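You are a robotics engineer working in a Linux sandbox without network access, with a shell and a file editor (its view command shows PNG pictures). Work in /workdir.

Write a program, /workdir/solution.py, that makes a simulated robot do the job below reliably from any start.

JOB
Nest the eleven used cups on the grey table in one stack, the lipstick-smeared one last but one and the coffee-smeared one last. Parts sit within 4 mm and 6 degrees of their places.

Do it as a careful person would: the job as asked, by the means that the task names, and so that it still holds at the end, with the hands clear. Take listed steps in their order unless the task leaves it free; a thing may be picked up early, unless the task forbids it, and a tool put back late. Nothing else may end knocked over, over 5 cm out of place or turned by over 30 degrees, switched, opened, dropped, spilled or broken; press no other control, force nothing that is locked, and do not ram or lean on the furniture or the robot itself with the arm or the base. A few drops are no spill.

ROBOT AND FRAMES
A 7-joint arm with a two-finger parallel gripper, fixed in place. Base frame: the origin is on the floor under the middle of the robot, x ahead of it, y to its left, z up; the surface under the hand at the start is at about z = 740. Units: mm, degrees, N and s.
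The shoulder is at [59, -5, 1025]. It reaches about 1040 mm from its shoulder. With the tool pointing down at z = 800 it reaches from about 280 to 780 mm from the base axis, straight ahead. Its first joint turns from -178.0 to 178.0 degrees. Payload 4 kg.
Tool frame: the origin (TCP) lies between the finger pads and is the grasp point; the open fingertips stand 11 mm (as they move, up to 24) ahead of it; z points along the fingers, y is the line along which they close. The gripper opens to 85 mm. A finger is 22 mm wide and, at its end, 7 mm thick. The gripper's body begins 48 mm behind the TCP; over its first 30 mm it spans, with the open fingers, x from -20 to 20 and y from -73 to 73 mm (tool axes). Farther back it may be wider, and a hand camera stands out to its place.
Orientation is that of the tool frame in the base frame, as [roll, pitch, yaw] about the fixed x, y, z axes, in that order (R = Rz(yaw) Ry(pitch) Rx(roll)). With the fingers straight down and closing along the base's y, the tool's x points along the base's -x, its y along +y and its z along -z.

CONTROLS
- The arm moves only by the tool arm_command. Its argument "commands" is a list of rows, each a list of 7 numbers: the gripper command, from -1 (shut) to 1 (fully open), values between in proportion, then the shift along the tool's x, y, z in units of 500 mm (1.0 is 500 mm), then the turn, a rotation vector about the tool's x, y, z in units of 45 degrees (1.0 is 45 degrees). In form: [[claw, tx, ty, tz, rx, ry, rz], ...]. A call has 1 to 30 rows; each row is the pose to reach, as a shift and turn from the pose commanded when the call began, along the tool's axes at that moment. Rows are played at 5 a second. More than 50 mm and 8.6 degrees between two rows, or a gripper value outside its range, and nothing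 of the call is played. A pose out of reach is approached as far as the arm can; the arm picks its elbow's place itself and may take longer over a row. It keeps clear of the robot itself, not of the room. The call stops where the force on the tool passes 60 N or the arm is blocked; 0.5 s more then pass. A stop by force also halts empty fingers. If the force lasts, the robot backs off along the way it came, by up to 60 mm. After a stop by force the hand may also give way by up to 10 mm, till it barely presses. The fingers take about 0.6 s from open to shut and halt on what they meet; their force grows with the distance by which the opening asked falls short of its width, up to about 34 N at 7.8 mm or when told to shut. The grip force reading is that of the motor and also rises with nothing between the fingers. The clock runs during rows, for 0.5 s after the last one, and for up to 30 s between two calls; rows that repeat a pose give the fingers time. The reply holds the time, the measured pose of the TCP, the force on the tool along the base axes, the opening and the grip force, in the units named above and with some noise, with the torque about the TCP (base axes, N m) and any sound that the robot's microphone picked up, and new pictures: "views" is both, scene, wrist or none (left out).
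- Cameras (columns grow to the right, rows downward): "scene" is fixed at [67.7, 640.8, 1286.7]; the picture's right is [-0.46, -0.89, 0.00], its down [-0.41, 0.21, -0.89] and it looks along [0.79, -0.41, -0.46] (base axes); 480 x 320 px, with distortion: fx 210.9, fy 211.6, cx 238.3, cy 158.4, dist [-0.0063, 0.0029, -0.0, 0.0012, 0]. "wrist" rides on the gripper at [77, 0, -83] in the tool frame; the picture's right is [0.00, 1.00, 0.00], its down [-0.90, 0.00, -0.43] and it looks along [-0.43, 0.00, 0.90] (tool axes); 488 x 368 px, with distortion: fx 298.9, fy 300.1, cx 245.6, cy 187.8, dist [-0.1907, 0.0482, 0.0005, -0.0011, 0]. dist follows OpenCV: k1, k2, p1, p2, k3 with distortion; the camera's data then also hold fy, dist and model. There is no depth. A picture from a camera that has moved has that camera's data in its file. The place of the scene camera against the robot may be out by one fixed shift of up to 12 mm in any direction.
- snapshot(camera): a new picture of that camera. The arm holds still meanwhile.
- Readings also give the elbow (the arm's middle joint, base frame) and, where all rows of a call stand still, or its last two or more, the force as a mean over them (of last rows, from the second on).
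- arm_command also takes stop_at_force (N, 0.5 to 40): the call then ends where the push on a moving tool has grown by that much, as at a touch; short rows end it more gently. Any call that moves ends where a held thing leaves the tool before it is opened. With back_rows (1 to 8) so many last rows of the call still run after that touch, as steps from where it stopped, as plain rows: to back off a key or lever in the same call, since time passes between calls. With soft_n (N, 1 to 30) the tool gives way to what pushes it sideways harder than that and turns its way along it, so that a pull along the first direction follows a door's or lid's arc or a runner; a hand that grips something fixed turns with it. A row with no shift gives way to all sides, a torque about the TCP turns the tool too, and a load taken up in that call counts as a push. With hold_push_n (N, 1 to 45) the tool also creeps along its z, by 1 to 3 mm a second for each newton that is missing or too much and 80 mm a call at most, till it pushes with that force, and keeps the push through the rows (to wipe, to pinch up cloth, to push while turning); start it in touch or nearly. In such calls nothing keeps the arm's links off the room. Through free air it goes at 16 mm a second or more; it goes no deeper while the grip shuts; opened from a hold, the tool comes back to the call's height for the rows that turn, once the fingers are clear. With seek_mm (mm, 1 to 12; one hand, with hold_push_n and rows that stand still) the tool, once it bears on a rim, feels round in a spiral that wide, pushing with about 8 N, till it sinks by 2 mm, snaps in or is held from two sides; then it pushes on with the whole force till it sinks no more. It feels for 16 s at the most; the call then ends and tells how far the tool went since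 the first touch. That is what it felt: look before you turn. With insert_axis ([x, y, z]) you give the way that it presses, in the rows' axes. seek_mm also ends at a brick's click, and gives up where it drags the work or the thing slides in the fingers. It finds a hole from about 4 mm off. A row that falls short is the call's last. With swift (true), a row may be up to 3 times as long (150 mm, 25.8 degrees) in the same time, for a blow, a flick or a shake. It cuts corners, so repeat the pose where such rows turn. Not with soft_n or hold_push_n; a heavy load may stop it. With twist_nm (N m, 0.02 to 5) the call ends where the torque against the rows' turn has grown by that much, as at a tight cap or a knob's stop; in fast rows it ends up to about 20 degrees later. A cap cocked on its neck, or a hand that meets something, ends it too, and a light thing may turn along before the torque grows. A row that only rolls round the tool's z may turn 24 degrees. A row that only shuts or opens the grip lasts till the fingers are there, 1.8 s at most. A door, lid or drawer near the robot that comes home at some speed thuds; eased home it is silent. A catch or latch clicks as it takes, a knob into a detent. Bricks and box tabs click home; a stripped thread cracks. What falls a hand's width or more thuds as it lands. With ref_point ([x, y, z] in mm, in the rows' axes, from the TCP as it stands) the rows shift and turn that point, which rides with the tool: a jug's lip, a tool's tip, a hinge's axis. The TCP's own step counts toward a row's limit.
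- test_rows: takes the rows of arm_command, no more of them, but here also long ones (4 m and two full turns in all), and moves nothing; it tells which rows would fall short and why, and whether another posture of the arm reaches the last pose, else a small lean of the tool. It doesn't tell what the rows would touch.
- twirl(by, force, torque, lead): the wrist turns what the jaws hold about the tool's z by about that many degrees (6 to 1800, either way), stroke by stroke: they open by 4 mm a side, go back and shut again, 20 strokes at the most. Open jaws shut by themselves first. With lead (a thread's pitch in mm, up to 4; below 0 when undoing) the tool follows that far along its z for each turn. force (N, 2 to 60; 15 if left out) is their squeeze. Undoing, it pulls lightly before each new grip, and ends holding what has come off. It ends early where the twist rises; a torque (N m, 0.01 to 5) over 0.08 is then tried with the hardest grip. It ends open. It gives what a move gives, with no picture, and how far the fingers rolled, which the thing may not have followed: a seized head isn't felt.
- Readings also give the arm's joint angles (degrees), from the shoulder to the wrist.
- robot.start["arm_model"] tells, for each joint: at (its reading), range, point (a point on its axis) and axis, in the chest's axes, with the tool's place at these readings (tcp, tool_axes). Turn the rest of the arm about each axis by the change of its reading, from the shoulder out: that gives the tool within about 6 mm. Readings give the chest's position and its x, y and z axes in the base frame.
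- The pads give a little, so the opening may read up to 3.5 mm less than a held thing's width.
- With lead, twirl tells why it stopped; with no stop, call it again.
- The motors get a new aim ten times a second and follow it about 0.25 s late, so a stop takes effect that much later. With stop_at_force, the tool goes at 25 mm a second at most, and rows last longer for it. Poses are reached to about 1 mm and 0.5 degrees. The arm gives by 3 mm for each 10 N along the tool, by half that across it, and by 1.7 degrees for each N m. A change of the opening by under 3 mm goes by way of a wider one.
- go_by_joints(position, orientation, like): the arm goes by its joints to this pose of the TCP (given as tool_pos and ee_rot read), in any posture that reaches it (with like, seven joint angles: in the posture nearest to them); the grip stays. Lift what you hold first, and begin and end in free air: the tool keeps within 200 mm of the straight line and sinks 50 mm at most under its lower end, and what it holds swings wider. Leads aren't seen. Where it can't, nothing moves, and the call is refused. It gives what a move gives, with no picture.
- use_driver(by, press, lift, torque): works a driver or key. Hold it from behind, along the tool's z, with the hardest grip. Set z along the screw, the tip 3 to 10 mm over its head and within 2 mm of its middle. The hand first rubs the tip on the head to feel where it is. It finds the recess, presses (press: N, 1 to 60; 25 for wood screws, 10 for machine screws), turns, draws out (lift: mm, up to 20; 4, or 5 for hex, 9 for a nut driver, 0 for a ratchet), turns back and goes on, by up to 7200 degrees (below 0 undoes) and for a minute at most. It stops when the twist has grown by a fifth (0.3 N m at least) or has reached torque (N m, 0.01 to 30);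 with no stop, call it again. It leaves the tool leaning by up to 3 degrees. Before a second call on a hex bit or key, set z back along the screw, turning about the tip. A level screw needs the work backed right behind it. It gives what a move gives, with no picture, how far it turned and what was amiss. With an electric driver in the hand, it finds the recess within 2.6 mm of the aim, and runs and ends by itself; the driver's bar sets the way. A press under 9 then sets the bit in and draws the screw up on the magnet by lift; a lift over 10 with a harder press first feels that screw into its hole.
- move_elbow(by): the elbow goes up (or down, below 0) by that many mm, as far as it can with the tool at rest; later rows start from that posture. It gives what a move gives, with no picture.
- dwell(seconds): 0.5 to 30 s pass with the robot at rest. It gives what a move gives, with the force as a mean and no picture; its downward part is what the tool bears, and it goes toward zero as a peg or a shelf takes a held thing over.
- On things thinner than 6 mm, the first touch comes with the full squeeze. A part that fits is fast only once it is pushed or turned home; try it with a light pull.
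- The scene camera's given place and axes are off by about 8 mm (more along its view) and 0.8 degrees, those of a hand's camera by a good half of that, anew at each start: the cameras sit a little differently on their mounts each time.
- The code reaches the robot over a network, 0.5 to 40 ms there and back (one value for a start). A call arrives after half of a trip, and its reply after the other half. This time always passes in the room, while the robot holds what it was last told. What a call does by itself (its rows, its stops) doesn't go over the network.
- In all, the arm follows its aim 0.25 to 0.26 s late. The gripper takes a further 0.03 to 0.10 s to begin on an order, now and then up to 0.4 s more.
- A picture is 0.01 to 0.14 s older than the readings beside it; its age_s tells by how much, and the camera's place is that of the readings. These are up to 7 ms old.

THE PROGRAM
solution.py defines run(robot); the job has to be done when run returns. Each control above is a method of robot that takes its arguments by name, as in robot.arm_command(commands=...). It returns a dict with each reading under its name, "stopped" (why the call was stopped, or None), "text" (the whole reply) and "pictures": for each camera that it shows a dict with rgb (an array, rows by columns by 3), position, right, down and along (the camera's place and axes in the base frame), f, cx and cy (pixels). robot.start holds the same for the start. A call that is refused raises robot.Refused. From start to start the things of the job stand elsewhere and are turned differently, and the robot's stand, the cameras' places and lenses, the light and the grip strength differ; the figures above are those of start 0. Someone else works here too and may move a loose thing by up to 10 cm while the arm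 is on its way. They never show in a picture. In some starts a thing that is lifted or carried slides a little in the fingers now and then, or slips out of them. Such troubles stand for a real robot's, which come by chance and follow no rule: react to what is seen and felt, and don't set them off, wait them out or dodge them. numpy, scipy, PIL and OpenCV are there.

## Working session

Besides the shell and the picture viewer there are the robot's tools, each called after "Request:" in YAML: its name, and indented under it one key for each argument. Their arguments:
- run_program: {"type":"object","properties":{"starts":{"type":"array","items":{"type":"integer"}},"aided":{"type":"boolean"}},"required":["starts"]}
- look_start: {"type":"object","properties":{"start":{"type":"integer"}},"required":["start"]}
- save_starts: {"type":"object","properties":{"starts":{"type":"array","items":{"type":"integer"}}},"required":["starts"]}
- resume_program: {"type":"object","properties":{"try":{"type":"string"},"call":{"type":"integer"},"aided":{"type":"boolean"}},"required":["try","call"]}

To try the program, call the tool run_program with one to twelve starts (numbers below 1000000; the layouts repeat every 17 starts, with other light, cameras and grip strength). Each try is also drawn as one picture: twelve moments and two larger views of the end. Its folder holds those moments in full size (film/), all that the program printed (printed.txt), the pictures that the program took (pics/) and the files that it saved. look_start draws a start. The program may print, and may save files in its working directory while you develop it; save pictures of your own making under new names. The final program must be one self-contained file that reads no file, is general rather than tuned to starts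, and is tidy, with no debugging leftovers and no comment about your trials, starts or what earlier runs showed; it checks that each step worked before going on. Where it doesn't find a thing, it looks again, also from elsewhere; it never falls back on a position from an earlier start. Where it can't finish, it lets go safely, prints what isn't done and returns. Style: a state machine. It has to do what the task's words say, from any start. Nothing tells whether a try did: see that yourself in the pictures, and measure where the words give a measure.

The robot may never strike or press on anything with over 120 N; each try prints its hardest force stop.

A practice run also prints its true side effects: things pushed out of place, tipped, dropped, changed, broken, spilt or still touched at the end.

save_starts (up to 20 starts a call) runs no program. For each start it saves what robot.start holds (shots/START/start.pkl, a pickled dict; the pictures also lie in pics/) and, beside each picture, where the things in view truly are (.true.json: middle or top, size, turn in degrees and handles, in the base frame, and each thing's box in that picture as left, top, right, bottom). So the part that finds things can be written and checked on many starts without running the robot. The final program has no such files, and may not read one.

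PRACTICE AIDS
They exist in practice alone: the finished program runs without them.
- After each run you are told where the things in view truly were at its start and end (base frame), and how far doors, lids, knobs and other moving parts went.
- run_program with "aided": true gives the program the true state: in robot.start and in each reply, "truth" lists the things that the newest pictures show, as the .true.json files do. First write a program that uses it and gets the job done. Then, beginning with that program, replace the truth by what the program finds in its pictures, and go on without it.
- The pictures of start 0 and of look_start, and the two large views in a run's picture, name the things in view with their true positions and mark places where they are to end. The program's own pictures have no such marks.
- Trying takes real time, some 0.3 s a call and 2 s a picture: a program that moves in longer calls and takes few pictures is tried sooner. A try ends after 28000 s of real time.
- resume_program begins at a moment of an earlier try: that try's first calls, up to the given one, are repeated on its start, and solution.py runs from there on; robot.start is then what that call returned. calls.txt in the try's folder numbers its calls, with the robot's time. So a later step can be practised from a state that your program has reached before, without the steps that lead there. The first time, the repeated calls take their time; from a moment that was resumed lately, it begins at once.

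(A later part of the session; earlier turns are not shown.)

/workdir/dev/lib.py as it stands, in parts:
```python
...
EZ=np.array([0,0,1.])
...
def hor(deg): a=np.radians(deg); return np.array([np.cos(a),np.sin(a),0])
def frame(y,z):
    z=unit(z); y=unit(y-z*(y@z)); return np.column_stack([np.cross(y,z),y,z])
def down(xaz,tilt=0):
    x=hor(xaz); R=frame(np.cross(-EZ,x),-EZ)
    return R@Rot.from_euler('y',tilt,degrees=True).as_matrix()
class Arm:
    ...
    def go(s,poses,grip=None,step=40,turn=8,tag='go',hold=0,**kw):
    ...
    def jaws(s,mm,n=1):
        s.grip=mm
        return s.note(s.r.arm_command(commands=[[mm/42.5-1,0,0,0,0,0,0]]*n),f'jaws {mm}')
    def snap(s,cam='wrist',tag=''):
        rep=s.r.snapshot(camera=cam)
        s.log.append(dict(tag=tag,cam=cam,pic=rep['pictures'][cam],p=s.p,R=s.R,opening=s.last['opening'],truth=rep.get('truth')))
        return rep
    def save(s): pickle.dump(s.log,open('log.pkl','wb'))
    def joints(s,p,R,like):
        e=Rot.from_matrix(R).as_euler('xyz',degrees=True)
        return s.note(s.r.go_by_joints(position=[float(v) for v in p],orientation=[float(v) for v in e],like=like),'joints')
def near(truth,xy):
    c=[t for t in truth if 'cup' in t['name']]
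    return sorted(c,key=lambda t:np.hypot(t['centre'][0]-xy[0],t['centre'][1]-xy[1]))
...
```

View /tmp/a.png

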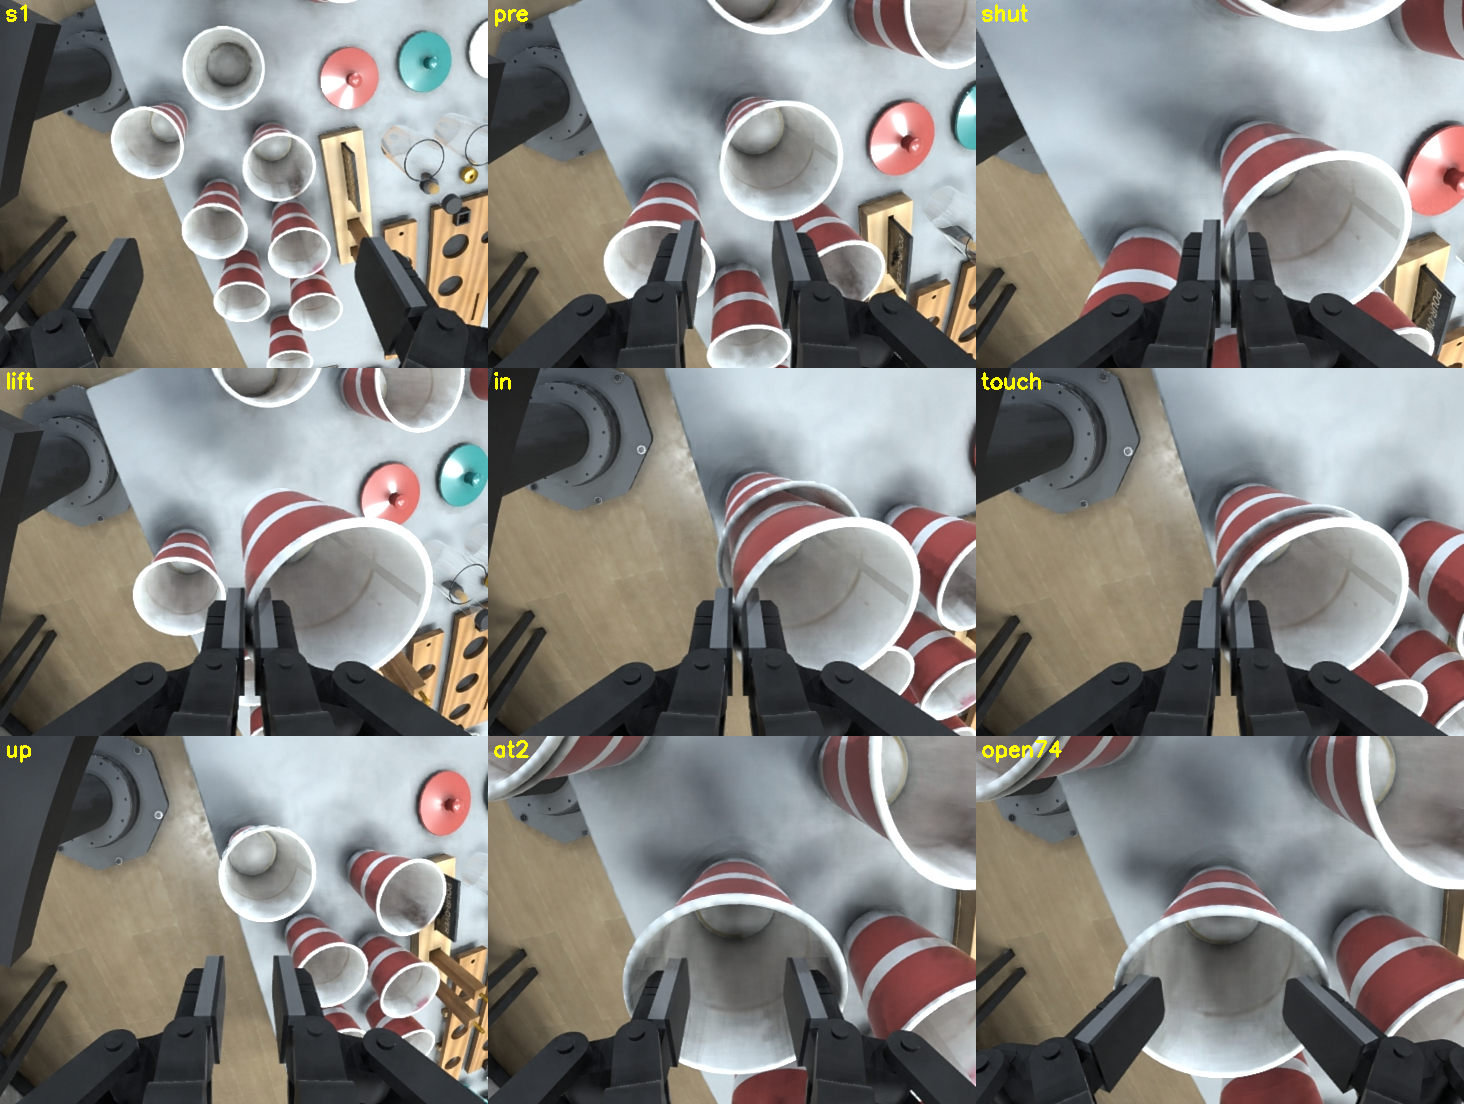

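```bash
cd /workdir/dev; cat > e2.py <<'E'
SH=np.array([59,-5,1025.])
def wrap(a): return (a+180)%360-180
def azim(v): return np.degrees(np.arctan2(v[1],v[0]))
def ok(p,R,m=0):
    w=p-309.5*R[:,2]-SH
    return 275<np.linalg.norm(w)<715-m and np.hypot(w[0],w[1])>170 and abs(wrap(azim(R[:,0])-azim(w)))<140
def grasp(c,top,phi,side,psi,depth=16,alpha=9):
    n=hor(phi);a=np.radians(alpha)
    z=-(EZ*np.cos(a)+n*np.sin(a)); R=frame(side*n,z)@Rot.from_euler('y',psi,degrees=True).as_matrix()
    rim=np.array([c[0],c[1],top])+n*40
    return rim+R[:,2]*(depth-24),R
def split(p,R):
    t=Rot.align_vectors([R[:,2]],[-EZ])[0]
    x=t.inv().apply(R[:,0]); az=azim(p-SH)
    return t.as_rotvec(), az+wrap(azim(x)-az)
def path(a,p,R):
    p0,R0=a.p,a.R; t0,y0=split(p0,R0); t1,y1=split(p,R)
    n=int(max(1,np.linalg.norm(p-p0)/30,abs(y1-y0)/6,np.degrees(np.linalg.norm(t1-t0))/5))+2
    out=[]
    for i in range(1,n+1):
        s=i/n; s=0.5*s+0.5*s*s*(3-2*s)
        out.append((p0+(p-p0)*s,Rot.from_rotvec(t0+(t1-t0)*s).as_matrix()@down(y0+(y1-y0)*s)))
    return out
def cupsof(rep): return [t for t in rep['truth'] if 'cup' in t['name']]
def run(robot):
    a=Arm(robot); a.ev=[]
    a.note=lambda rep,tag,f=a.note: (a.ev.append((tag,{k:v for k,v in rep.items() if k not in('pictures',)})),setattr(a,'last',rep),rep)[2]
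    try: exp(a,robot)
    finally:
        a.save(); pickle.dump(a.ev,open('ev.pkl','wb'))
def exp(a,robot):
    cups=[dict(c=np.array(t['centre'][:2]),k=t['name'][0]) for t in cupsof(robot.start)]
    C=np.array([c['c'] for c in cups]); mid=C.mean(0)
    az=azim(mid-SH[:2])
    for i,da in enumerate((-30,0,30)):
        p=SH*[1,1,0]+hor(az+da)*400+[0,0,1150]; R=down(az+da,10)
        R=down(az+da+90,0)
        if i==0: a.joints(p+[0,0,-30],R,[az+da,15,0,75,0,85,90])
        a.go(path(a,p,R),hold=2,grip=85); a.snap(tag='survey')
    plain=[c for c in cups if c['k']=='w']
    base=min(plain,key=lambda c:np.linalg.norm(C-c['c'],axis=1).sum())
    order=sorted([c for c in plain if c is not base],key=lambda c:np.linalg.norm(c['c']-base['c']))+[c for c in cups if c['k']=='l']+[c for c in cups if c['k']=='c']
    top=848; B=base['c']
    for i,c in enumerate(order):
        rest=[o['c'] for o in order[i+1:]]+[B]
        def plan(cc):
            best=None
            for phi in range(0,360,15):
                for side in(1,-1):
                    for psi in(0,-15,15,-30,30):
                        p,R=grasp(cc,848,phi,side,psi)
                        if not(ok(p,R) and ok(p+[0,0,110],R)): continue
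                        cl=min(np.linalg.norm(cc+hor(phi)[:2]*62-o) for o in rest)-42
                        cam=p+R@[77,0,-83]
                        cost=abs(psi)*2+max(0,25-cl)*10+0.2*np.linalg.norm(cam[:2]-mid)+0.1*abs(wrap(phi-azim(SH[:2]-cc)))+max(0,130-np.linalg.norm(p[:2]-B))*(top-848)/30
                        if best is None or cost<best[0]: best=(cost,phi,side,psi)
            return best[1:]
        for k in range(3):
            g=plan(c['c']); p,R=grasp(c['c'],848,*g)
            a.go(path(a,p+[0,0,110],R),grip=30,hold=2); rep=a.snap(tag=f'pre{i}')
            t=[t for t in near(rep['truth'],c['c']) if t['name'][0]==c['k'] and min(np.linalg.norm(t['centre'][:2]-o) for o in rest)>30]
            if not t or np.linalg.norm(t[0]['centre'][:2]-c['c'])>4:
                print(i,'moved',c['c'],t and t[0]['centre'])
                if not t: return
                c['c']=np.array(t[0]['centre'][:2]); continue
            break
        a.go(path(a,p,R),hold=2)
        a.jaws(0); rep=a.snap(tag=f'shut{i}')
        if a.last['opening']<2: print(i,'missed'); a.snap('scene'); return
        h=top+15-740
        rep=a.go(path(a,p+[0,0,h],R),hold=2,tag=f'lift{i}')
        if rep['stopped']: print(i,'lift',rep['stopped'],a.p-p,rep['opening']); a.r.dwell(seconds=2); a.snap(tag='lost'); a.snap('scene'); return
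        rep=a.snap(tag=f'lift{i}')
        best=None
        for dphi in range(-180,180,15):
            q,Q=grasp(B,top,g[0]+dphi,g[1],g[2])
            if ok(q,Q) and ok(q+[0,0,125],Q):
                cost=abs(split(q,Q)[1]-split(p,R)[1])
                if best is None or cost<best[0]: best=(cost,q,Q)
        _,q,Q=best
        rep=a.go(path(a,q+[0,0,123],Q),hold=2,tag=f'carry{i}')
        if rep['stopped']: print(i,'carry',rep['stopped'],a.p-p,rep['opening']); a.r.dwell(seconds=2); a.snap(tag='lost'); a.snap('scene'); return
        rep=a.snap(tag=f'over{i}')
        tt=cupsof(rep); held=max(tt,key=lambda t:t['centre'][2])
        st=[t for t in tt if t is not held and abs(t['foot_top_z'][1]-top)<4]
        st=min(st,key=lambda t:np.linalg.norm(t['centre'][:2]-B)) if st else None
        if st is None or np.linalg.norm(st['centre'][:2]-B)>8: print(i,'stack moved',B,st and st['centre'])
        if st: B=np.array(st['centre'][:2])
        d=np.r_[B-held['centre'][:2],0]
        if held['tilt']>3 or abs(held['centre'][2]-(top+69))>3: print(i,'held',g,held['tilt'],held['centre'][2]-(top+69),a.last['opening'])
        q=a.p+d
        a.go(path(a,q,Q),hold=1)
        rep=a.go(path(a,q-[0,0,85],Q),hold=1,tag=f'in{i}')
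        if rep['stopped']: print(i,'in',rep['stopped'])
        a.go([(q-[0,0,120],Q)],step=4,stop_at_force=2,tag=f'touch{i}')
        a.jaws(20)
        a.go(path(a,a.p+[0,0,100],Q),hold=2); rep=a.snap(tag=f'up{i}')
        t=max(near(rep['truth'],B)[:i+2],key=lambda t:t['centre'][2])
        if abs(t['foot_top_z'][1]-top-7.2)>1.5: print(i,'pitch',t['foot_top_z'][1]-top,t['tilt'])
        top=t['foot_top_z'][1]; B=np.array(t['centre'][:2])
    print('done',top)
E
cat lib.py e2.py > ../solution.py
```

```text
(no output)
```

Request:
run_program:
  starts: [0,1,5,8]
  aided: true

```text
start 0: the program ran to its end; ended at 17 s after 13 calls; force stops 0; side effects: none; picture: runs/004_start0/film.png
truly, at the start (base frame, mm): white-banded paper cup middle [432.0, 286.0, 794.0], turned 51.0 degrees; white-banded paper cup middle [395.0, 175.0, 794.0], turned -136.0 degrees; white-banded paper cup middle [758.0, -79.0, 794.0], turned 96.0 degrees; white-banded paper cup middle [513.0, 110.0, 794.0], turned 180.0 degrees; white-banded paper cup middle [476.0, 436.0, 794.0], turned -139.0 degrees; white-banded paper cup middle [604.0, 19.0, 794.0], turned -87.0 degrees; white-banded paper cup middle [714.0, 54.0, 794.0], turned -41.0 degrees; white-banded paper cup middle [362.0, 385.0, 794.0], turned 36.0 degrees; white-banded paper cup middle [598.0, 541.0, 794.0], turned 148.0 degrees; lipstick-smeared banded cup middle [626.0, 135.0, 794.0], turned -15.0 degrees; coffee-smeared banded cup middle [537.0, 223.0, 794.0], turned -15.0 degrees; menu sign middle [653.0, 245.0, 776.0], turned 135.0 degrees; square post middle [718.0, 180.0, 815.0], turned 135.0 degrees; parts holder middle [693.0, 205.0, 752.0], turned 135.0 degrees; square post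 middle [757.0, 141.0, 815.0], turned 135.0 degrees; red dripper lid middle [581.0, 355.0, 757.0], turned 135.0 degrees
truly, at the end (base frame, mm): white-banded paper cup middle [432.0, 286.0, 794.0], turned 51.0 degrees; white-banded paper cup middle [395.0, 175.0, 794.0], turned -136.0 degrees; white-banded paper cup middle [758.0, -79.0, 794.0], turned 96.0 degrees; white-banded paper cup middle [513.0, 110.0, 794.0], turned 180.0 degrees; white-banded paper cup middle [476.0, 436.0, 794.0], turned -139.0 degrees; white-banded paper cup middle [653.0, -20.0, 794.0], turned -90.0 degrees; white-banded paper cup middle [714.0, 54.0, 794.0], turned -41.0 degrees; white-banded paper cup middle [362.0, 385.0, 794.0], turned 36.0 degrees; white-banded paper cup middle [598.0, 541.0, 794.0], turned 148.0 degrees; lipstick-smeared banded cup middle [626.0, 135.0, 794.0], turned -15.0 degrees; coffee-smeared banded cup middle [537.0, 223.0, 794.0], turned -15.0 degrees; square post middle [718.0, 180.0, 815.0], turned 135.0 degrees; square post middle [757.0, 141.0, 815.0], turned 135.0 degrees; parts holder middle [693.0, 205.0, 752.0], turned 135.0 degrees; menu sign middle [653.0, 245.0, 776.0], turned 135.0 degrees; coffee glass middle [704.0, 322.0, 781.0], turned 135.0 degrees
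0 missed

start 1: the program ran to its end; ended at 117 s after 91 calls; force stops 0; side effects: none; picture: runs/004_start1/film.png
truly, at the start (base frame, mm): white-banded paper cup middle [97.0, 438.0, 794.0], turned 90.0 degrees; white-banded paper cup middle [160.0, 341.0, 794.0], turned 135.0 degrees; white-banded paper cup middle [576.0, 328.0, 794.0], turned -170.0 degrees; white-banded paper cup middle [285.0, 341.0, 794.0], turned -135.0 degrees; white-banded paper cup middle [16.0, 545.0, 794.0], turned 167.0 degrees; white-banded paper cup middle [410.0, 341.0, 794.0], turned -45.0 degrees; white-banded paper cup middle [472.0, 438.0, 794.0], turned 0.0 degrees; white-banded paper cup middle [35.0, 341.0, 794.0], turned 45.0 degrees; white-banded paper cup middle [39.0, 676.0, 794.0], turned 88.0 degrees; lipstick-smeared banded cup middle [347.0, 438.0, 794.0], turned 30.0 degrees; coffee-smeared banded cup middle [222.0, 438.0, 794.0], turned 30.0 degrees; square post middle [380.0, 535.0, 815.0], turned -180.0 degrees; square post middle [435.0, 535.0, 815.0], turned -180.0 degrees; menu sign middle [288.0, 535.0, 776.0], turned -180.0 degrees; parts holder middle [345.0, 535.0, 752.0], turned -180.0 degrees
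truly, at the end (base frame, mm): white-banded paper cup middle [283.0, 340.0, 823.0], turned 92.0 degrees; white-banded paper cup middle [283.0, 340.0, 801.0], turned 138.0 degrees; white-banded paper cup middle [531.0, 307.0, 794.0], turned -175.0 degrees; white-banded paper cup middle [284.0, 340.0, 794.0], turned -132.0 degrees; white-banded paper cup middle [16.0, 545.0, 794.0], turned 167.0 degrees; white-banded paper cup middle [283.0, 340.0, 808.0], turned -43.0 degrees; white-banded paper cup middle [283.0, 340.0, 815.0], turned -3.0 degrees; white-banded paper cup middle [283.0, 340.0, 830.0], turned 43.0 degrees; white-banded paper cup middle [39.0, 676.0, 794.0], turned 88.0 degrees; lipstick-smeared banded cup middle [347.0, 438.0, 794.0], turned 30.0 degrees; coffee-smeared banded cup middle [222.0, 438.0, 794.0], turned 30.0 degrees; square post middle [435.0, 535.0, 815.0], turned -180.0 degrees; square post middle [380.0, 535.0, 815.0], turned -180.0 degrees; parts holder middle [345.0, 535.0, 752.0], turned -180.0 degrees; dripper board middle [600.0, 615.0, 760.0], turned -180.0 degrees; board rest middle [600.0, 615.0, 747.0], turned -180.0 degrees
5 lift stopped in row 7: the held thing left the tool; the commanded pose is now the measured one [  0.42482592   1.32573786 135.69849328] 0.0

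start 5: the program ran to its end; ended at 129 s after 91 calls; force stops 0; side effects: none; picture: runs/004_start5/film.png
truly, at the start (base frame, mm): white-banded paper cup middle [448.0, 16.0, 794.0], turned -5.0 degrees; white-banded paper cup middle [341.0, -60.0, 794.0], turned 45.0 degrees; white-banded paper cup middle [332.0, -452.0, 794.0], turned 79.0 degrees; white-banded paper cup middle [341.0, -185.0, 794.0], turned 135.0 degrees; white-banded paper cup middle [550.0, 65.0, 794.0], turned -180.0 degrees; white-banded paper cup middle [318.0, -305.0, 794.0], turned -92.0 degrees; white-banded paper cup middle [438.0, -372.0, 794.0], turned -90.0 degrees; white-banded paper cup middle [341.0, 65.0, 794.0], turned -45.0 degrees; white-banded paper cup middle [680.0, 55.0, 794.0], turned -168.0 degrees; lipstick-smeared banded cup middle [433.0, -246.0, 794.0], turned -73.0 degrees; coffee-smeared banded cup middle [444.0, -101.0, 794.0], turned -81.0 degrees; square post middle [535.0, -335.0, 815.0], turned 90.0 degrees; square post middle [535.0, -280.0, 815.0], turned 90.0 degrees; menu sign middle [535.0, -188.0, 776.0], turned 90.0 degrees; parts holder middle [535.0, -245.0, 752.0], turned 90.0 degrees
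truly, at the end (base frame, mm): white-banded paper cup middle [426.0, -241.0, 777.0], turned -102.0 degrees; white-banded paper cup middle [439.0, -248.0, 775.0], turned 42.0 degrees; white-banded paper cup middle [286.0, -390.0, 794.0], turned 77.0 degrees; white-banded paper cup middle [451.0, -255.0, 774.0], turned 63.0 degrees; white-banded paper cup middle [550.0, 65.0, 794.0], turned -180.0 degrees; white-banded paper cup middle [445.0, -252.0, 775.0], turned -123.0 degrees; white-banded paper cup middle [433.0, -245.0, 776.0], turned -123.0 degrees; white-banded paper cup middle [349.0, -195.0, 794.0], turned 8.0 degrees; white-banded paper cup middle [680.0, 55.0, 794.0], turned -168.0 degrees; lipstick-smeared banded cup middle [441.0, -321.0, 794.0], turned -85.0 degrees; coffee-smeared banded cup middle [444.0, -101.0, 794.0], turned -81.0 degrees; square post middle [544.0, -336.0, 815.0], turned 92.0 degrees; square post middle [543.0, -281.0, 815.0], turned 91.0 degrees; parts holder middle [542.0, -246.0, 752.0], turned 92.0 degrees; menu sign middle [540.0, -190.0, 776.0], turned 92.0 degrees; dripper board middle [615.0, -500.0, 760.0], turned 90.0 degrees
4 held (255, 1, 0) 31 8.0 5.9
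4 pitch -29.0 0
5 lift stopped in row 8: the held thing left the tool; the commanded pose is now the measured one [ -1.27426214   1.07517408 124.19849328] 0.3

start 8: the program ran to its end; ended at 217 s after 157 calls; force stops 0; side effects: none; picture: runs/004_start8/film.png
truly, at the start (base frame, mm): white-banded paper cup middle [488.0, 353.0, 794.0], turned 41.0 degrees; white-banded paper cup middle [460.0, 234.0, 794.0], turned 90.0 degrees; white-banded paper cup middle [734.0, -66.0, 794.0], turned 147.0 degrees; white-banded paper cup middle [549.0, 146.0, 794.0], turned 180.0 degrees; white-banded paper cup middle [505.0, 483.0, 794.0], turned -132.0 degrees; white-banded paper cup middle [637.0, 57.0, 794.0], turned -90.0 degrees; white-banded paper cup middle [750.0, 82.0, 794.0], turned -45.0 degrees; white-banded paper cup middle [372.0, 322.0, 794.0], turned 0.0 degrees; white-banded paper cup middle [645.0, 580.0, 794.0], turned -112.0 degrees; lipstick-smeared banded cup middle [661.0, 170.0, 794.0], turned -15.0 degrees; coffee-smeared banded cup middle [573.0, 259.0, 794.0], turned -15.0 degrees
truly, at the end (base frame, mm): white-banded paper cup middle [544.0, 149.0, 822.0], turned 40.0 degrees; white-banded paper cup middle [545.0, 149.0, 801.0], turned 93.0 degrees; white-banded paper cup middle [544.0, 149.0, 836.0], turned 143.0 degrees; white-banded paper cup middle [545.0, 149.0, 794.0], turned 178.0 degrees; white-banded paper cup middle [544.0, 149.0, 844.0], turned -135.0 degrees; white-banded paper cup middle [545.0, 149.0, 808.0], turned -96.0 degrees; white-banded paper cup middle [545.0, 149.0, 815.0], turned -50.0 degrees; white-banded paper cup middle [544.0, 149.0, 829.0], turned -7.0 degrees; white-banded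 paper cup middle [544.0, 149.0, 851.0], turned -105.0 degrees; lipstick-smeared banded cup middle [544.0, 149.0, 858.0], turned -15.0 degrees; coffee-smeared banded cup middle [544.0, 149.0, 865.0], turned -16.0 degrees; menu sign middle [688.0, 281.0, 776.0], turned 135.0 degrees; square post middle [753.0, 216.0, 815.0], turned 135.0 degrees; square post middle [792.0, 177.0, 815.0], turned 135.0 degrees; parts holder middle [728.0, 240.0, 752.0], turned 135.0 degrees; red dripper lid middle [617.0, 390.0, 757.0], turned 135.0 degrees
7 held (195, 1, -30) 7 -4.0 5.8
done 919.0
```

```bash
cd /workdir/runs; cat > ../dev/view.py <<'E'
import pickle,cv2,numpy as np,sys
def mont(ims,n=3,out='/tmp/a.png'):
    H=max(i.shape[0] for i in ims);W=max(i.shape[1] for i in ims)
    ims=[cv2.copyMakeBorder(i,0,H-i.shape[0],0,W-i.shape[1],0) for i in ims]
    ims+= [np.zeros_like(ims[0])]*((-len(ims))%n)
    cv2.imwrite(out,np.vstack([np.hstack(ims[i:i+n]) for i in range(0,len(ims),n)]))
def lab(rgb,t):
    im=rgb[:,:,::-1].copy(); cv2.putText(im,t,(5,20),0,.6,(0,255,255),2); return im
E
python3 -c "
import sys; sys.path.insert(0,'../dev')
from view import *
ims=[]
for run,tags in (('004_start5',['lift4','over4','lost']),('004_start1',['shut5','lost']),('004_start8',['lift7'])):
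    L=pickle.load(open(run+'/log.pkl','rb'))
    for l in L:
        if l['tag'] in tags:
            ims.append(lab(l['pic']['rgb'],run+l['tag']))
            t=max([t for t in l['truth'] if 'cup' in t['name']],key=lambda t:t['centre'][2]); print(run,l['tag'],l['p'],t)
    E=pickle.load(open(run+'/ev.pkl','rb'))
    for tag,r in E:
        if 'left' in (r['stopped'] or ''): print(r['text'])
    print([(t,r['opening']) for t,r in E if t[:4] in('lift','carr')])
mont(ims)
"; tail -5 004_start1/calls.txt | cut -c1-300
```

```text
004_start5 lift4 [ 330.4   24.5 1008. ] {'name': 'white-banded paper cup', 'centre': [368.0, 49.0, 955.0], 'size': [83.0, 83.0, 108.0], 'yaw': 8.0, 'tilt': 31, 'foot_top_z': [879.0, 1030.0]}
004_start5 over4 [ 328.8 -224.  1007.7] {'name': 'white-banded paper cup', 'centre': [366.0, -200.0, 954.0], 'size': [83.0, 83.0, 108.0], 'yaw': 8.0, 'tilt': 31, 'foot_top_z': [878.0, 1030.0]}
004_start5 lost [ 310.1 -415.2  980.1] {'name': 'white-banded paper cup', 'centre': [286.0, -390.0, 794.0], 'size': [83.0, 83.0, 108.0], 'yaw': 77.0, 'tilt': 0, 'foot_top_z': [740.0, 848.0]}
clock: 126.5
tool_pos: [310.1, -415.2, 980.1]
ee_rot: [170.7, -0.3, 30.1]
force: [0.3, 0.1, -0.8]
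mean force: [-0.07, -0.1, 0.73]
torque: [0.02, 0.0, 0.02]
opening: 0.3
grip_force: 34.6
joint angles: [-76.6, 23.0, -24.8, 93.4, 12.0, 56.6, 78.6]
elbow: [91.4, -159.5, 1411.1]
joints allow a turn about the tool's z of: [320.0, -140.0]
chest position: [0.1, -0.1, 1024.9]
chest axes: [[1.0, 0.0, 0.0], [0.0, 1.0, 0.0], [0.0, 0.0, 1.0]]
stopped in row 8: the held thing left the tool; the commanded pose is now the measured one
[('lift0', 4.6), ('carry0', 4.6), ('lift1', 4.8), ('carry1', 4.8), ('lift2', 4.8), ('carry2', 4.8), ('lift3', 4.8), ('carry3', 4.8), ('lift4', 5.9), ('carry4', 5.9), ('lift5', 0.3)]
004_start1 shut5 [540.1 306.9 856. ] {'name': 'white-banded paper cup', 'centre': [283.0, 340.0, 830.0], 'size': [83.0, 83.0, 108.0], 'yaw': 43.0, 'tilt': 0, 'foot_top_z': [776.0, 884.0]}
004_start1 lost [540.7 308.7 991.6] {'name': 'white-banded paper cup', 'centre': [283.0, 340.0, 830.0], 'size': [83.0, 83.0, 108.0], 'yaw': 43.0, 'tilt': 0, 'foot_top_z': [776.0, 884.0]}
clock: 114.5
tool_pos: [540.7, 308.7, 991.6]
ee_rot: [170.4, 0.0, 120.1]
force: [-0.2, 0.4, 2.0]
torque: [-0.06, 0.02, -0.01]
opening: 0.0
grip_force: 34.6
joint angles: [16.3, 34.4, -29.5, 74.3, 19.5, 66.2, 73.6]
elbow: [287.6, 59.2, 1373.3]
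joints allow a turn about the tool's z of: [300.0, -120.0]
chest position: [-0.3, -0.1, 1024.8]
chest axes: [[1.0, 0.0, 0.0002], [0.0, 1.0, 0.0], [-0.0002, 0.0, 1.0]]
stopped in row 7: the held thing left the tool; the commanded pose is now the measured one
[('lift0', 4.9), ('carry0', 4.9), ('lift1', 4.9), ('carry1', 4.9), ('lift2', 5.0), ('carry2', 5.0), ('lift3', 4.7), ('carry3', 4.7), ('lift4', 4.8), ('carry4', 4.8), ('lift5', 0.0)]
004_start8 lift7 [ 606.4  564.5 1028.2] {'name': 'white-banded paper cup', 'centre': [637.0, 580.0, 963.0], 'size': [83.0, 83.0, 108.0], 'yaw': -109.0, 'tilt': 7, 'foot_top_z': [903.0, 1024.0]}
[('lift0', 4.7), ('carry0', 4.7), ('lift1', 4.8), ('carry1', 4.8), ('lift2', 4.8), ('carry2', 4.8), ('lift3', 4.8), ('carry3', 4.8), ('lift4', 4.7), ('carry4', 4.7), ('lift5', 4.9), ('carry5', 4.9), ('lift6', 4.8), ('carry6', 4.8), ('lift7', 5.8), ('carry7', 5.8), ('lift8', 4.8), ('carry8', 4.8), ('lift9', 4.7), ('carry9', 4.7)]
87 112.5 s snapshot
88 114.5 s arm_command
89 117.0 s dwell
90 117.0 s snapshot
91 117.0 s snapshot
```

View /tmp/a.png

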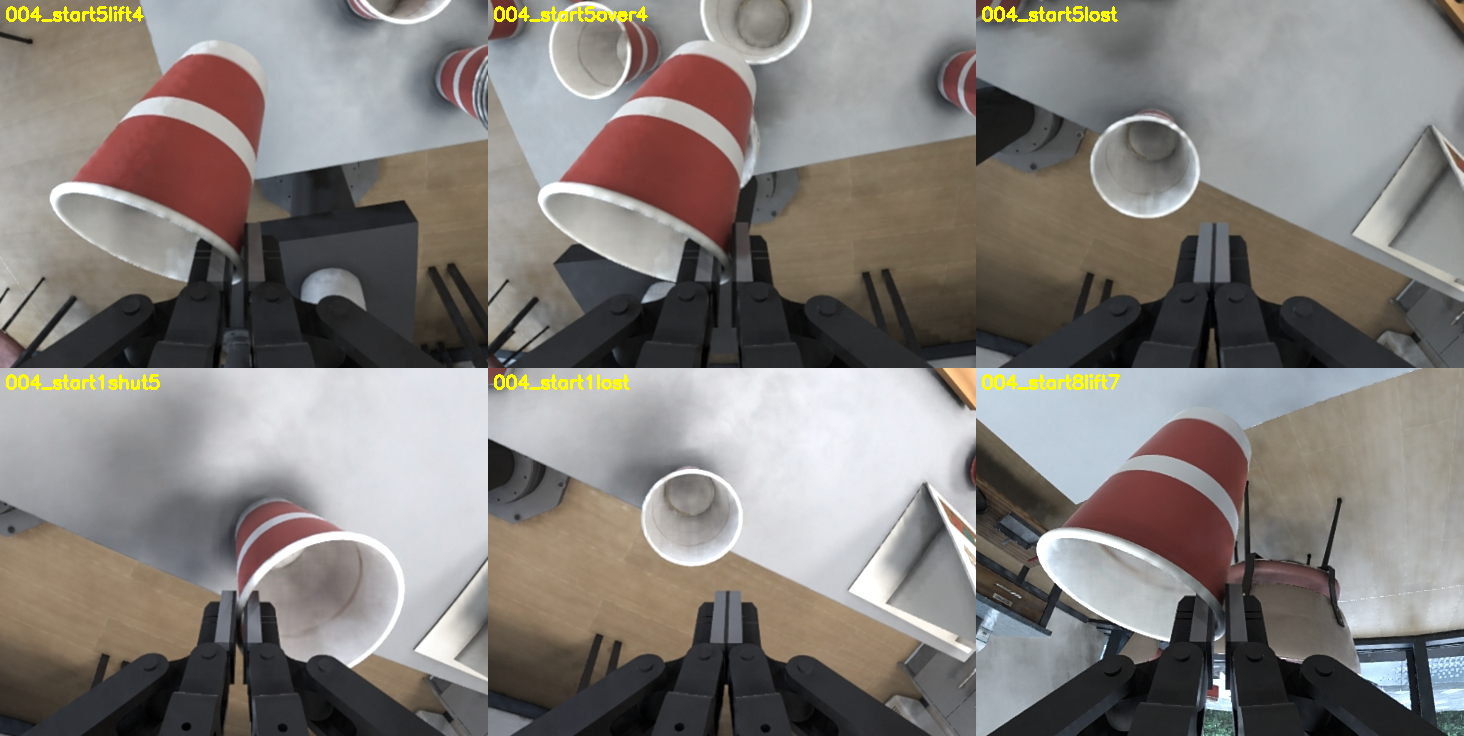

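```bash
cd /workdir/dev; cat > e3.py <<'E'
def run(robot):
    a=Arm(robot); a.grip=0
    a.note=lambda rep,tag: (setattr(a,'last',rep),rep)[1]
    p,R=a.p,a.R
    for dz in (15,30,45,60,75,90,110,130,150):
        rep=a.go([(p+[0,0,dz],R)],step=20,views='wrist')
        t=near(rep['truth'],p[:2])[0]
        print(rep['clock'],(a.p-p).round(),rep['opening'],rep['grip_force'],rep['force'],t['centre'],t['tilt'],t['yaw'],rep['stopped'])
E
cat lib.py e3.py > ../solution.py; sed -n 84,89p ../runs/004_start1/calls.txt
```

```text
84 109.5 s snapshot
85 111.4 s arm_command
86 112.5 s arm_command
87 112.5 s snapshot
88 114.5 s arm_command
89 117.0 s dwell
```

Request:
resume_program:
  try: "004_start1"
  call: 86
  aided: true

```text
start 1: the program ran to its end; ended at 119 s after 9 calls; force stops 0; side effects: back cup2 is still touched; picture: runs/005_start1/film.png
truly, at the start (base frame, mm): white-banded paper cup middle [97.0, 438.0, 794.0], turned 90.0 degrees; white-banded paper cup middle [160.0, 341.0, 794.0], turned 135.0 degrees; white-banded paper cup middle [576.0, 328.0, 794.0], turned -170.0 degrees; white-banded paper cup middle [285.0, 341.0, 794.0], turned -135.0 degrees; white-banded paper cup middle [16.0, 545.0, 794.0], turned 167.0 degrees; white-banded paper cup middle [410.0, 341.0, 794.0], turned -45.0 degrees; white-banded paper cup middle [472.0, 438.0, 794.0], turned 0.0 degrees; white-banded paper cup middle [35.0, 341.0, 794.0], turned 45.0 degrees; white-banded paper cup middle [39.0, 676.0, 794.0], turned 88.0 degrees; lipstick-smeared banded cup middle [347.0, 438.0, 794.0], turned 30.0 degrees; coffee-smeared banded cup middle [222.0, 438.0, 794.0], turned 30.0 degrees; square post middle [380.0, 535.0, 815.0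], turned -180.0 degrees; square post middle [435.0, 535.0, 815.0], turned -180.0 degrees; menu sign middle [288.0, 535.0, 776.0], turned -180.0 degrees; parts holder middle [345.0, 535.0, 752.0], turned -180.0 degrees
truly, at the end (base frame, mm): white-banded paper cup middle [283.0, 340.0, 823.0], turned 90.0 degrees; white-banded paper cup middle [283.0, 340.0, 801.0], turned 136.0 degrees; white-banded paper cup middle [567.0, 324.0, 932.0], turned -170.0 degrees; white-banded paper cup middle [283.0, 340.0, 794.0], turned -134.0 degrees; white-banded paper cup middle [16.0, 545.0, 794.0], turned 167.0 degrees; white-banded paper cup middle [283.0, 340.0, 808.0], turned -44.0 degrees; white-banded paper cup middle [283.0, 340.0, 815.0], turned 0.0 degrees; white-banded paper cup middle [283.0, 340.0, 830.0], turned 44.0 degrees; white-banded paper cup middle [39.0, 676.0, 794.0], turned 88.0 degrees; lipstick-smeared banded cup middle [347.0, 438.0, 794.0], turned 30.0 degrees; coffee-smeared banded cup middle [222.0, 438.0, 794.0], turned 30.0 degrees; square post middle [435.0, 535.0, 815.0], turned -180.0 degrees; square post middle [380.0, 535.0, 815.0], turned -180.0 degrees; parts holder middle [345.0, 535.0, 752.0], turned -180.0 degrees; dripper board middle [600.0, 615.0, 760.0], turned -180.0 degrees; board rest middle [600.0, 615.0, 747.0], turned -180.0 degrees
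113.3 [-0.  1. 16.] 4.9 0.0 [0.7, 0.9, 0.3] [566.0, 324.0, 798.0] 10 -170.0 None
114.1 [-0. -1. 29.] 4.9 40.0 [-0.5, -0.1, -1.0] [567.0, 323.0, 812.0] 10 -170.0 None
114.8 [ 0.  0. 44.] 4.9 39.7 [-0.4, 0.0, 0.1] [567.0, 324.0, 827.0] 10 -170.0 None
115.6 [ 1. -0. 60.] 4.9 39.4 [-0.9, 0.0, -0.1] [568.0, 324.0, 843.0] 10 -170.0 None
116.3 [-0.  0. 75.] 4.9 39.9 [0.0, 0.7, 0.3] [567.0, 324.0, 859.0] 9 -170.0 None
117.0 [ 1. -0. 91.] 4.9 39.2 [0.6, -0.3, -0.5] [568.0, 323.0, 874.0] 9 -170.0 None
117.8 [ -0.   1. 109.] 4.9 39.5 [-0.1, -0.1, -0.3] [567.0, 325.0, 892.0] 9 -170.0 None
118.7 [ -1.  -1. 131.] 4.9 39.5 [0.0, -0.2, 0.2] [567.0, 323.0, 914.0] 9 -170.0 None
119.4 [  0.   0. 149.] 4.9 40.0 [0.2, -0.4, -0.1] [567.0, 324.0, 932.0] 9 -170.0 None
```

```bash
cd /workdir/dev; cat > per0.py <<'E'
import numpy as np, cv2
from scipy.spatial.transform import Rotation as Rot
from scipy.optimize import least_squares
EZ=np.array([0,0,1.])
RIM_R=40.0; BEAD=1.5
def unit(v): return v/np.linalg.norm(v,axis=-1,keepdims=True)
class View:
    def __init__(s,pic,mount=np.zeros(6)):
        s.pic=pic; s.rgb=pic['rgb'].astype(np.float32)
        s.white=s.rgb.min(2)
        s.red=s.rgb[...,0]-2*s.rgb[...,1]+s.rgb[...,2]
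        s.R0=np.column_stack([pic['right'],pic['down'],pic['along']]); s.p0=np.array(pic['position'])
        s.place(mount)
        m=np.ones(s.white.shape,np.float32)
        cv2.fillPoly(m,[np.array([[0,345],[140,275],[175,212],[315,212],[350,275],[488,345],[488,368],[0,368]])],0)
        s.free=m
    def place(s,mount):
        s.p=s.p0+s.R0@mount[:3]; s.R=s.R0@Rot.from_rotvec(mount[3:]).as_matrix()
    def project(s,P):
        q=(P-s.p)@s.R; z=np.maximum(q[...,2],1)
        x,y=q[...,0]/z,q[...,1]/z; r2=x*x+y*y
        k1,k2,p1,p2,k3=s.pic['dist']; g=1+r2*(k1+r2*(k2+r2*k3))
        u=(x*g+2*p1*x*y+p2*(r2+2*x*x))*s.pic['f']+s.pic['cx']; v=(y*g+p1*(r2+2*y*y)+2*p2*x*y)*s.pic['fy']+s.pic['cy']
        return np.stack([u,v],-1)
def sample(img,uv,border=0):
    uv=uv.astype(np.float32)
    return cv2.remap(img,uv[...,0].reshape(len(uv),-1),uv[...,1].reshape(len(uv),-1),cv2.INTER_LINEAR,borderMode=cv2.BORDER_CONSTANT,borderValue=border).reshape(uv.shape[:-1]+img.shape[2:])
def ring(c,a,r,n=72):
    e=unit(np.cross(a,[0.3,0.1,0.01]));f=np.cross(a,e); t=np.arange(n)*2*np.pi/n
    rad=np.cos(t)[:,None]*e+np.sin(t)[:,None]*f
    return c+r*rad,rad,np.cross(a,rad)
def rim_points(v,c,a,reach):
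    P,rad,tan=ring(c,a,RIM_R)
    uv=v.project(P); t=unit(v.project(P+tan*.5)-uv); n=np.stack([t[:,1],-t[:,0]],1)
    sc=v.pic['f']/np.linalg.norm(P-v.p,axis=1)
    step=.25; k=int(reach/step); off=np.arange(-k-16,k+17)*step
    pts=uv[:,None]+n[:,None]*off[None,:,None]*sc[:,None,None]
    prof=sum(sample(v.white,pts+t[:,None]*d*sc[:,None,None]) for d in(-1,0,1))/3
    ker=np.zeros(33);x=np.abs(np.arange(-16,17)*step); ker[x<=1.25]=1/11; ker[(x>=1.75)&(x<=3)]=-1/12
    resp=cv2.filter2D(prof,-1,ker[None].astype(np.float32))[:,16:-16]
    j=resp.argmax(1); i=np.arange(len(P))
    vis=sample(v.free,pts[:,::8]).min(1)>.99
    ok=vis&(resp[i,j]>10)&(j>0)&(j<2*k)
    return pts[i,j+16],n,sc,ok,vis,resp[i,j]
E
cat > t0.py <<'E'
from per0 import *
from view import *
import sys
for run in ('004_start8','004_start5','004_start1'):
    L=pickle.load(open(f'../runs/{run}/log.pkl','rb'))
    obs=[]
    for l in L:
        if l['cam']!='wrist' or not l['tag'].startswith(('pre','up')): continue
        v=View(l['pic'])
        cups=[t for t in l['truth'] if 'cup' in t['name'] and t['tilt']==0]
        for t in cups:
            if any(np.hypot(*(np.subtract(o['centre'],t['centre'])[:2]))<20 and o['centre'][2]>t['centre'][2] for o in cups): continue
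            c0=np.array(t['centre'])+[0,0,52.5]; c=c0.copy()
            if np.linalg.norm(c-v.p)>330: continue
            for reach in(8,5,3,2):
                m,n,sc,ok,vis,r=rim_points(v,c,EZ,reach)
                if ok.sum()<50: break
                f=lambda x:(((v.project(ring(x,EZ,RIM_R)[0])-m)*n).sum(1)/sc)[ok]
                c=least_squares(f,c,loss='cauchy',f_scale=.4).x
            else: obs.append((v,c0,m,n,sc,ok,c))
    def F(x):
        out=[]
        for v,c0,m,n,sc,ok,c in obs:
            v.place(x[:6]); out.append((((v.project(ring(c0+[0,0,x[7]],EZ,x[6])[0])-m)*n).sum(1)/sc)[ok])
        return np.concatenate(out)
    r=least_squares(F,np.r_[np.zeros(6),40,0],loss='cauchy',f_scale=.5)
    print(run,len(obs),r.x[:3].round(2),np.degrees(r.x[3:6]).round(2),r.x[6:].round(2),np.median(abs(r.fun)).round(2),'raw err',np.abs([o[6]-o[1] for o in obs]).mean(0).round(1))
    np.save(f'/tmp/{run}.npy',r.x[:6])
E
time python3 t0.py
```

```text
004_start8 37 [1.83 3.84 3.03] [-0.39 -0.24  0.2 ] [39.98  1.15] 0.27 raw err [4.  3.8 1.4]
004_start5 23 [3.2  1.6  1.33] [ 0.    0.14 -0.31] [39.84  1.71] 0.24 raw err [2.6 2.2 1.1]
004_start1 18 [  2.93   0.41 -17.81] [-0.2  -0.05 -0.3 ] [39.93  2.89] 0.17 raw err [ 6.6  3.4 13.9]
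real	0m5.596s
user	0m7.175s
sys	0m0.367s
```

```bash
cd /workdir/dev; cat > t1.py <<'E'
from per0 import *
import pickle
for run in ('004_start8','004_start5','004_start1'):
    l=pickle.load(open(f'../runs/{run}/log.pkl','rb'))[3]
    for m in (np.zeros(6),np.load(f'/tmp/{run}.npy')):
        v=View(l['pic'],m); print(run,(l['R'].T@(v.p-l['p'])).round(1),Rot.from_matrix(l['R'].T@v.R).as_euler('xyz',degrees=True).round(2))
for s in range(17):
    d=pickle.load(open(f'../shots/{s}/start.pkl','rb')); v=View(d['pictures']['wrist']); R=Rot.from_euler('xyz',d['ee_rot'],degrees=True).as_matrix()
    dark=v.rgb.max(2)<62
    ys=[np.argmax(dark[200:,x0:x1].sum(1)>3)+200 for x0,x1 in((90,160),(340,410))]
    print(s,(R.T@(v.p-d['tool_pos'])).round(1),Rot.from_matrix(R.T@v.R).as_euler('xyz',degrees=True).round(2),ys,np.nonzero(dark[265,:244])[0].max(),244+np.nonzero(dark[265,244:])[0].min())
E
python3 t1.py
```

```text
004_start8 [ 77.1   0.2 -83.2] [-2.550e+01 -4.000e-02  9.003e+01]
004_start8 [ 72.4   2.1 -82.1] [-25.89  -0.18  90.31]
004_start5 [ 77.1  -0.  -83.2] [-25.46   0.16  90.11]
004_start5 [ 75.1   3.2 -82.7] [-25.46   0.15  89.78]
004_start1 [ 74.7  -0.2 -78.6] [-2.541e+01 -7.000e-02  9.011e+01]
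004_start1 [ 81.9   2.8 -94.8] [-25.61  -0.24  89.86]
0 [ 76.8   0.3 -83.2] [-2.553e+01 -2.000e-02  8.994e+01] [np.int64(239), np.int64(238)] 140 356
1 [ 74.8   0.1 -78.8] [-2.547e+01  9.000e-02  9.006e+01] [np.int64(239), np.int64(240)] 145 335
2 [ 77.   -0.  -82.8] [-2.537e+01 -4.000e-02  8.991e+01] [np.int64(226), np.int64(225)] 139 347
3 [ 76.7  -0.1 -83.2] [-2.545e+01  3.000e-02  8.998e+01] [np.int64(251), np.int64(231)] 137 349
4 [ 76.7   0.3 -82.8] [-2.543e+01 -5.000e-02  9.000e+01] [np.int64(255), np.int64(226)] 141 311
5 [ 76.7  -0.2 -83.2] [-2.559e+01 -6.000e-02  9.007e+01] [np.int64(241), np.int64(242)] 151 315
6 [ 76.9   0.3 -83. ] [-2.559e+01  4.000e-02  8.988e+01] [np.int64(242), np.int64(225)] 189 358
7 [ 76.7  -0.2 -83.1] [-2.548e+01 -2.000e-02  9.006e+01] [np.int64(220), np.int64(200)] 143 355
8 [ 76.5  -0.2 -83.3] [-2.550e+01  5.000e-02  9.005e+01] [np.int64(233), np.int64(233)] 144 349
9 [ 76.5  -0.  -83.2] [-25.4    0.09  89.92] [np.int64(219), np.int64(208)] 140 297
10 [ 77.   -0.2 -83.1] [-2.549e+01  4.000e-02  8.999e+01] [np.int64(254), np.int64(210)] 91 340
11 [ 76.9   0.3 -83.1] [-25.46  -0.11  89.97] [np.int64(245), np.int64(246)] 140 330
12 [ 76.9  -0.  -82.9] [-2.555e+01 -7.000e-02  9.008e+01] [np.int64(222), np.int64(211)] 204 335
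13 [ 76.8  -0.  -83. ] [-2.554e+01  6.000e-02  9.003e+01] [np.int64(224), np.int64(261)] 124 341
14 [ 76.7  -0.2 -82.9] [-2.558e+01  8.000e-02  9.001e+01] [np.int64(223), np.int64(223)] 228 349
15 [ 76.5   0.1 -83.3] [-2.557e+01 -5.000e-02  9.005e+01] [np.int64(224), np.int64(200)] 136 339
16 [ 76.5   0.2 -82.4] [-2.554e+01  3.000e-02  9.000e+01] [np.int64(236), np.int64(236)] 153 342
```

```bash
cd /workdir/dev; cat > t2.py <<'E'
from per0 import *
from view import *
ims=[]
for run,tag,th in (('004_start5','lift4',1),('004_start8','lift7',1),('004_start8','lift2',0)):
    l=[l for l in pickle.load(open(f'../runs/{run}/log.pkl','rb')) if l['tag']==tag][0]
    v=View(l['pic'],np.load(f'/tmp/{run}.npy'))
    t=max([t for t in l['truth'] if 'cup' in t['name']],key=lambda t:t['centre'][2]); cc=np.array(t['centre'])
    best=None
    for az in range(0,360,10):
        a=Rot.from_rotvec(np.radians(t['tilt'])*np.array([np.cos(np.radians(az)),np.sin(np.radians(az)),0])).apply(EZ)
        m,n,sc,ok,vis,r=rim_points(v,cc+53.5*a,a,2)
        if best is None or np.minimum(r[ok],40).sum()>best[0]: best=(np.minimum(r[ok],40).sum(),a)
    a=best[1]; c=cc+53.5*a
    for reach in(4,3,2,2):
        m,n,sc,ok,vis,r=rim_points(v,c,a,reach)
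        f=lambda x:(((v.project(ring(x[:3],unit(np.r_[x[3:],1]),RIM_R)[0])-m)*n).sum(1)/sc)[ok]
        x=least_squares(f,np.r_[c,a[:2]/a[2]],loss='cauchy',f_scale=.3).x; c=x[:3];a=unit(np.r_[x[3:],1])
    print(ok.sum(),'centre',(c-53.5*a).round(1),cc,np.degrees(np.arccos(a[2])),t['tilt'],'tool',(l['R'].T@(c-l['p'])).round(1),(l['R'].T@a).round(3))
    im=cv2.resize(l['pic']['rgb'][:,:,::-1],None,fx=2,fy=2,interpolation=cv2.INTER_CUBIC)
    for d in (0,10,20,30,40,50,60,70,80,90,100,108):
        for u in v.project(ring(c-d*a,a,39-d*12/108 if d else 40)[0]): cv2.circle(im,(int(u[0]*2+1),int(u[1]*2+1)),1,(0,255,0) if d%50 else (255,0,0),-1)
    ims.append(im[:600,50:700] if th else im[100:700,300:950])
    # colours down the generator that faces the camera
    w=unit(v.p-c-a*((v.p-c)@a)); d=np.arange(0,115,.5)
    col=sample(v.rgb,v.project(c-d[:,None]*a+w*(39-d*12/108)[:,None])[None])[0]
    red=(col[:,0]-col[:,1])/(col[:,0]+col[:,1])>.2
    print(d[1:][red[1:]!=red[:-1]])
mont(ims[:2],2)
E
python3 t2.py
```

```text
38 centre [367.2  53.4 950.6] [368.  49. 955.] 31.00709638595915 31 tool [  1.  -40.1  18.3] [-0.505 -0.233 -0.831]
[ 3. 41. 55. 97.]
38 centre [636.4 579.3 963.4] [637. 580. 963.] 7.103128206220781 7 tool [  4.3 -37.   18. ] [-0.459 -0.275 -0.845]
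[ 3.5 38.5 51.5 89.5]
38 centre [748.8  80.4 930.5] [749.  80. 930.] 0.4984882430363857 0 tool [ 0.5 38.4 13.9] [-0.004  0.162 -0.987]
[ 8.  36.  51.5 83. ]
```

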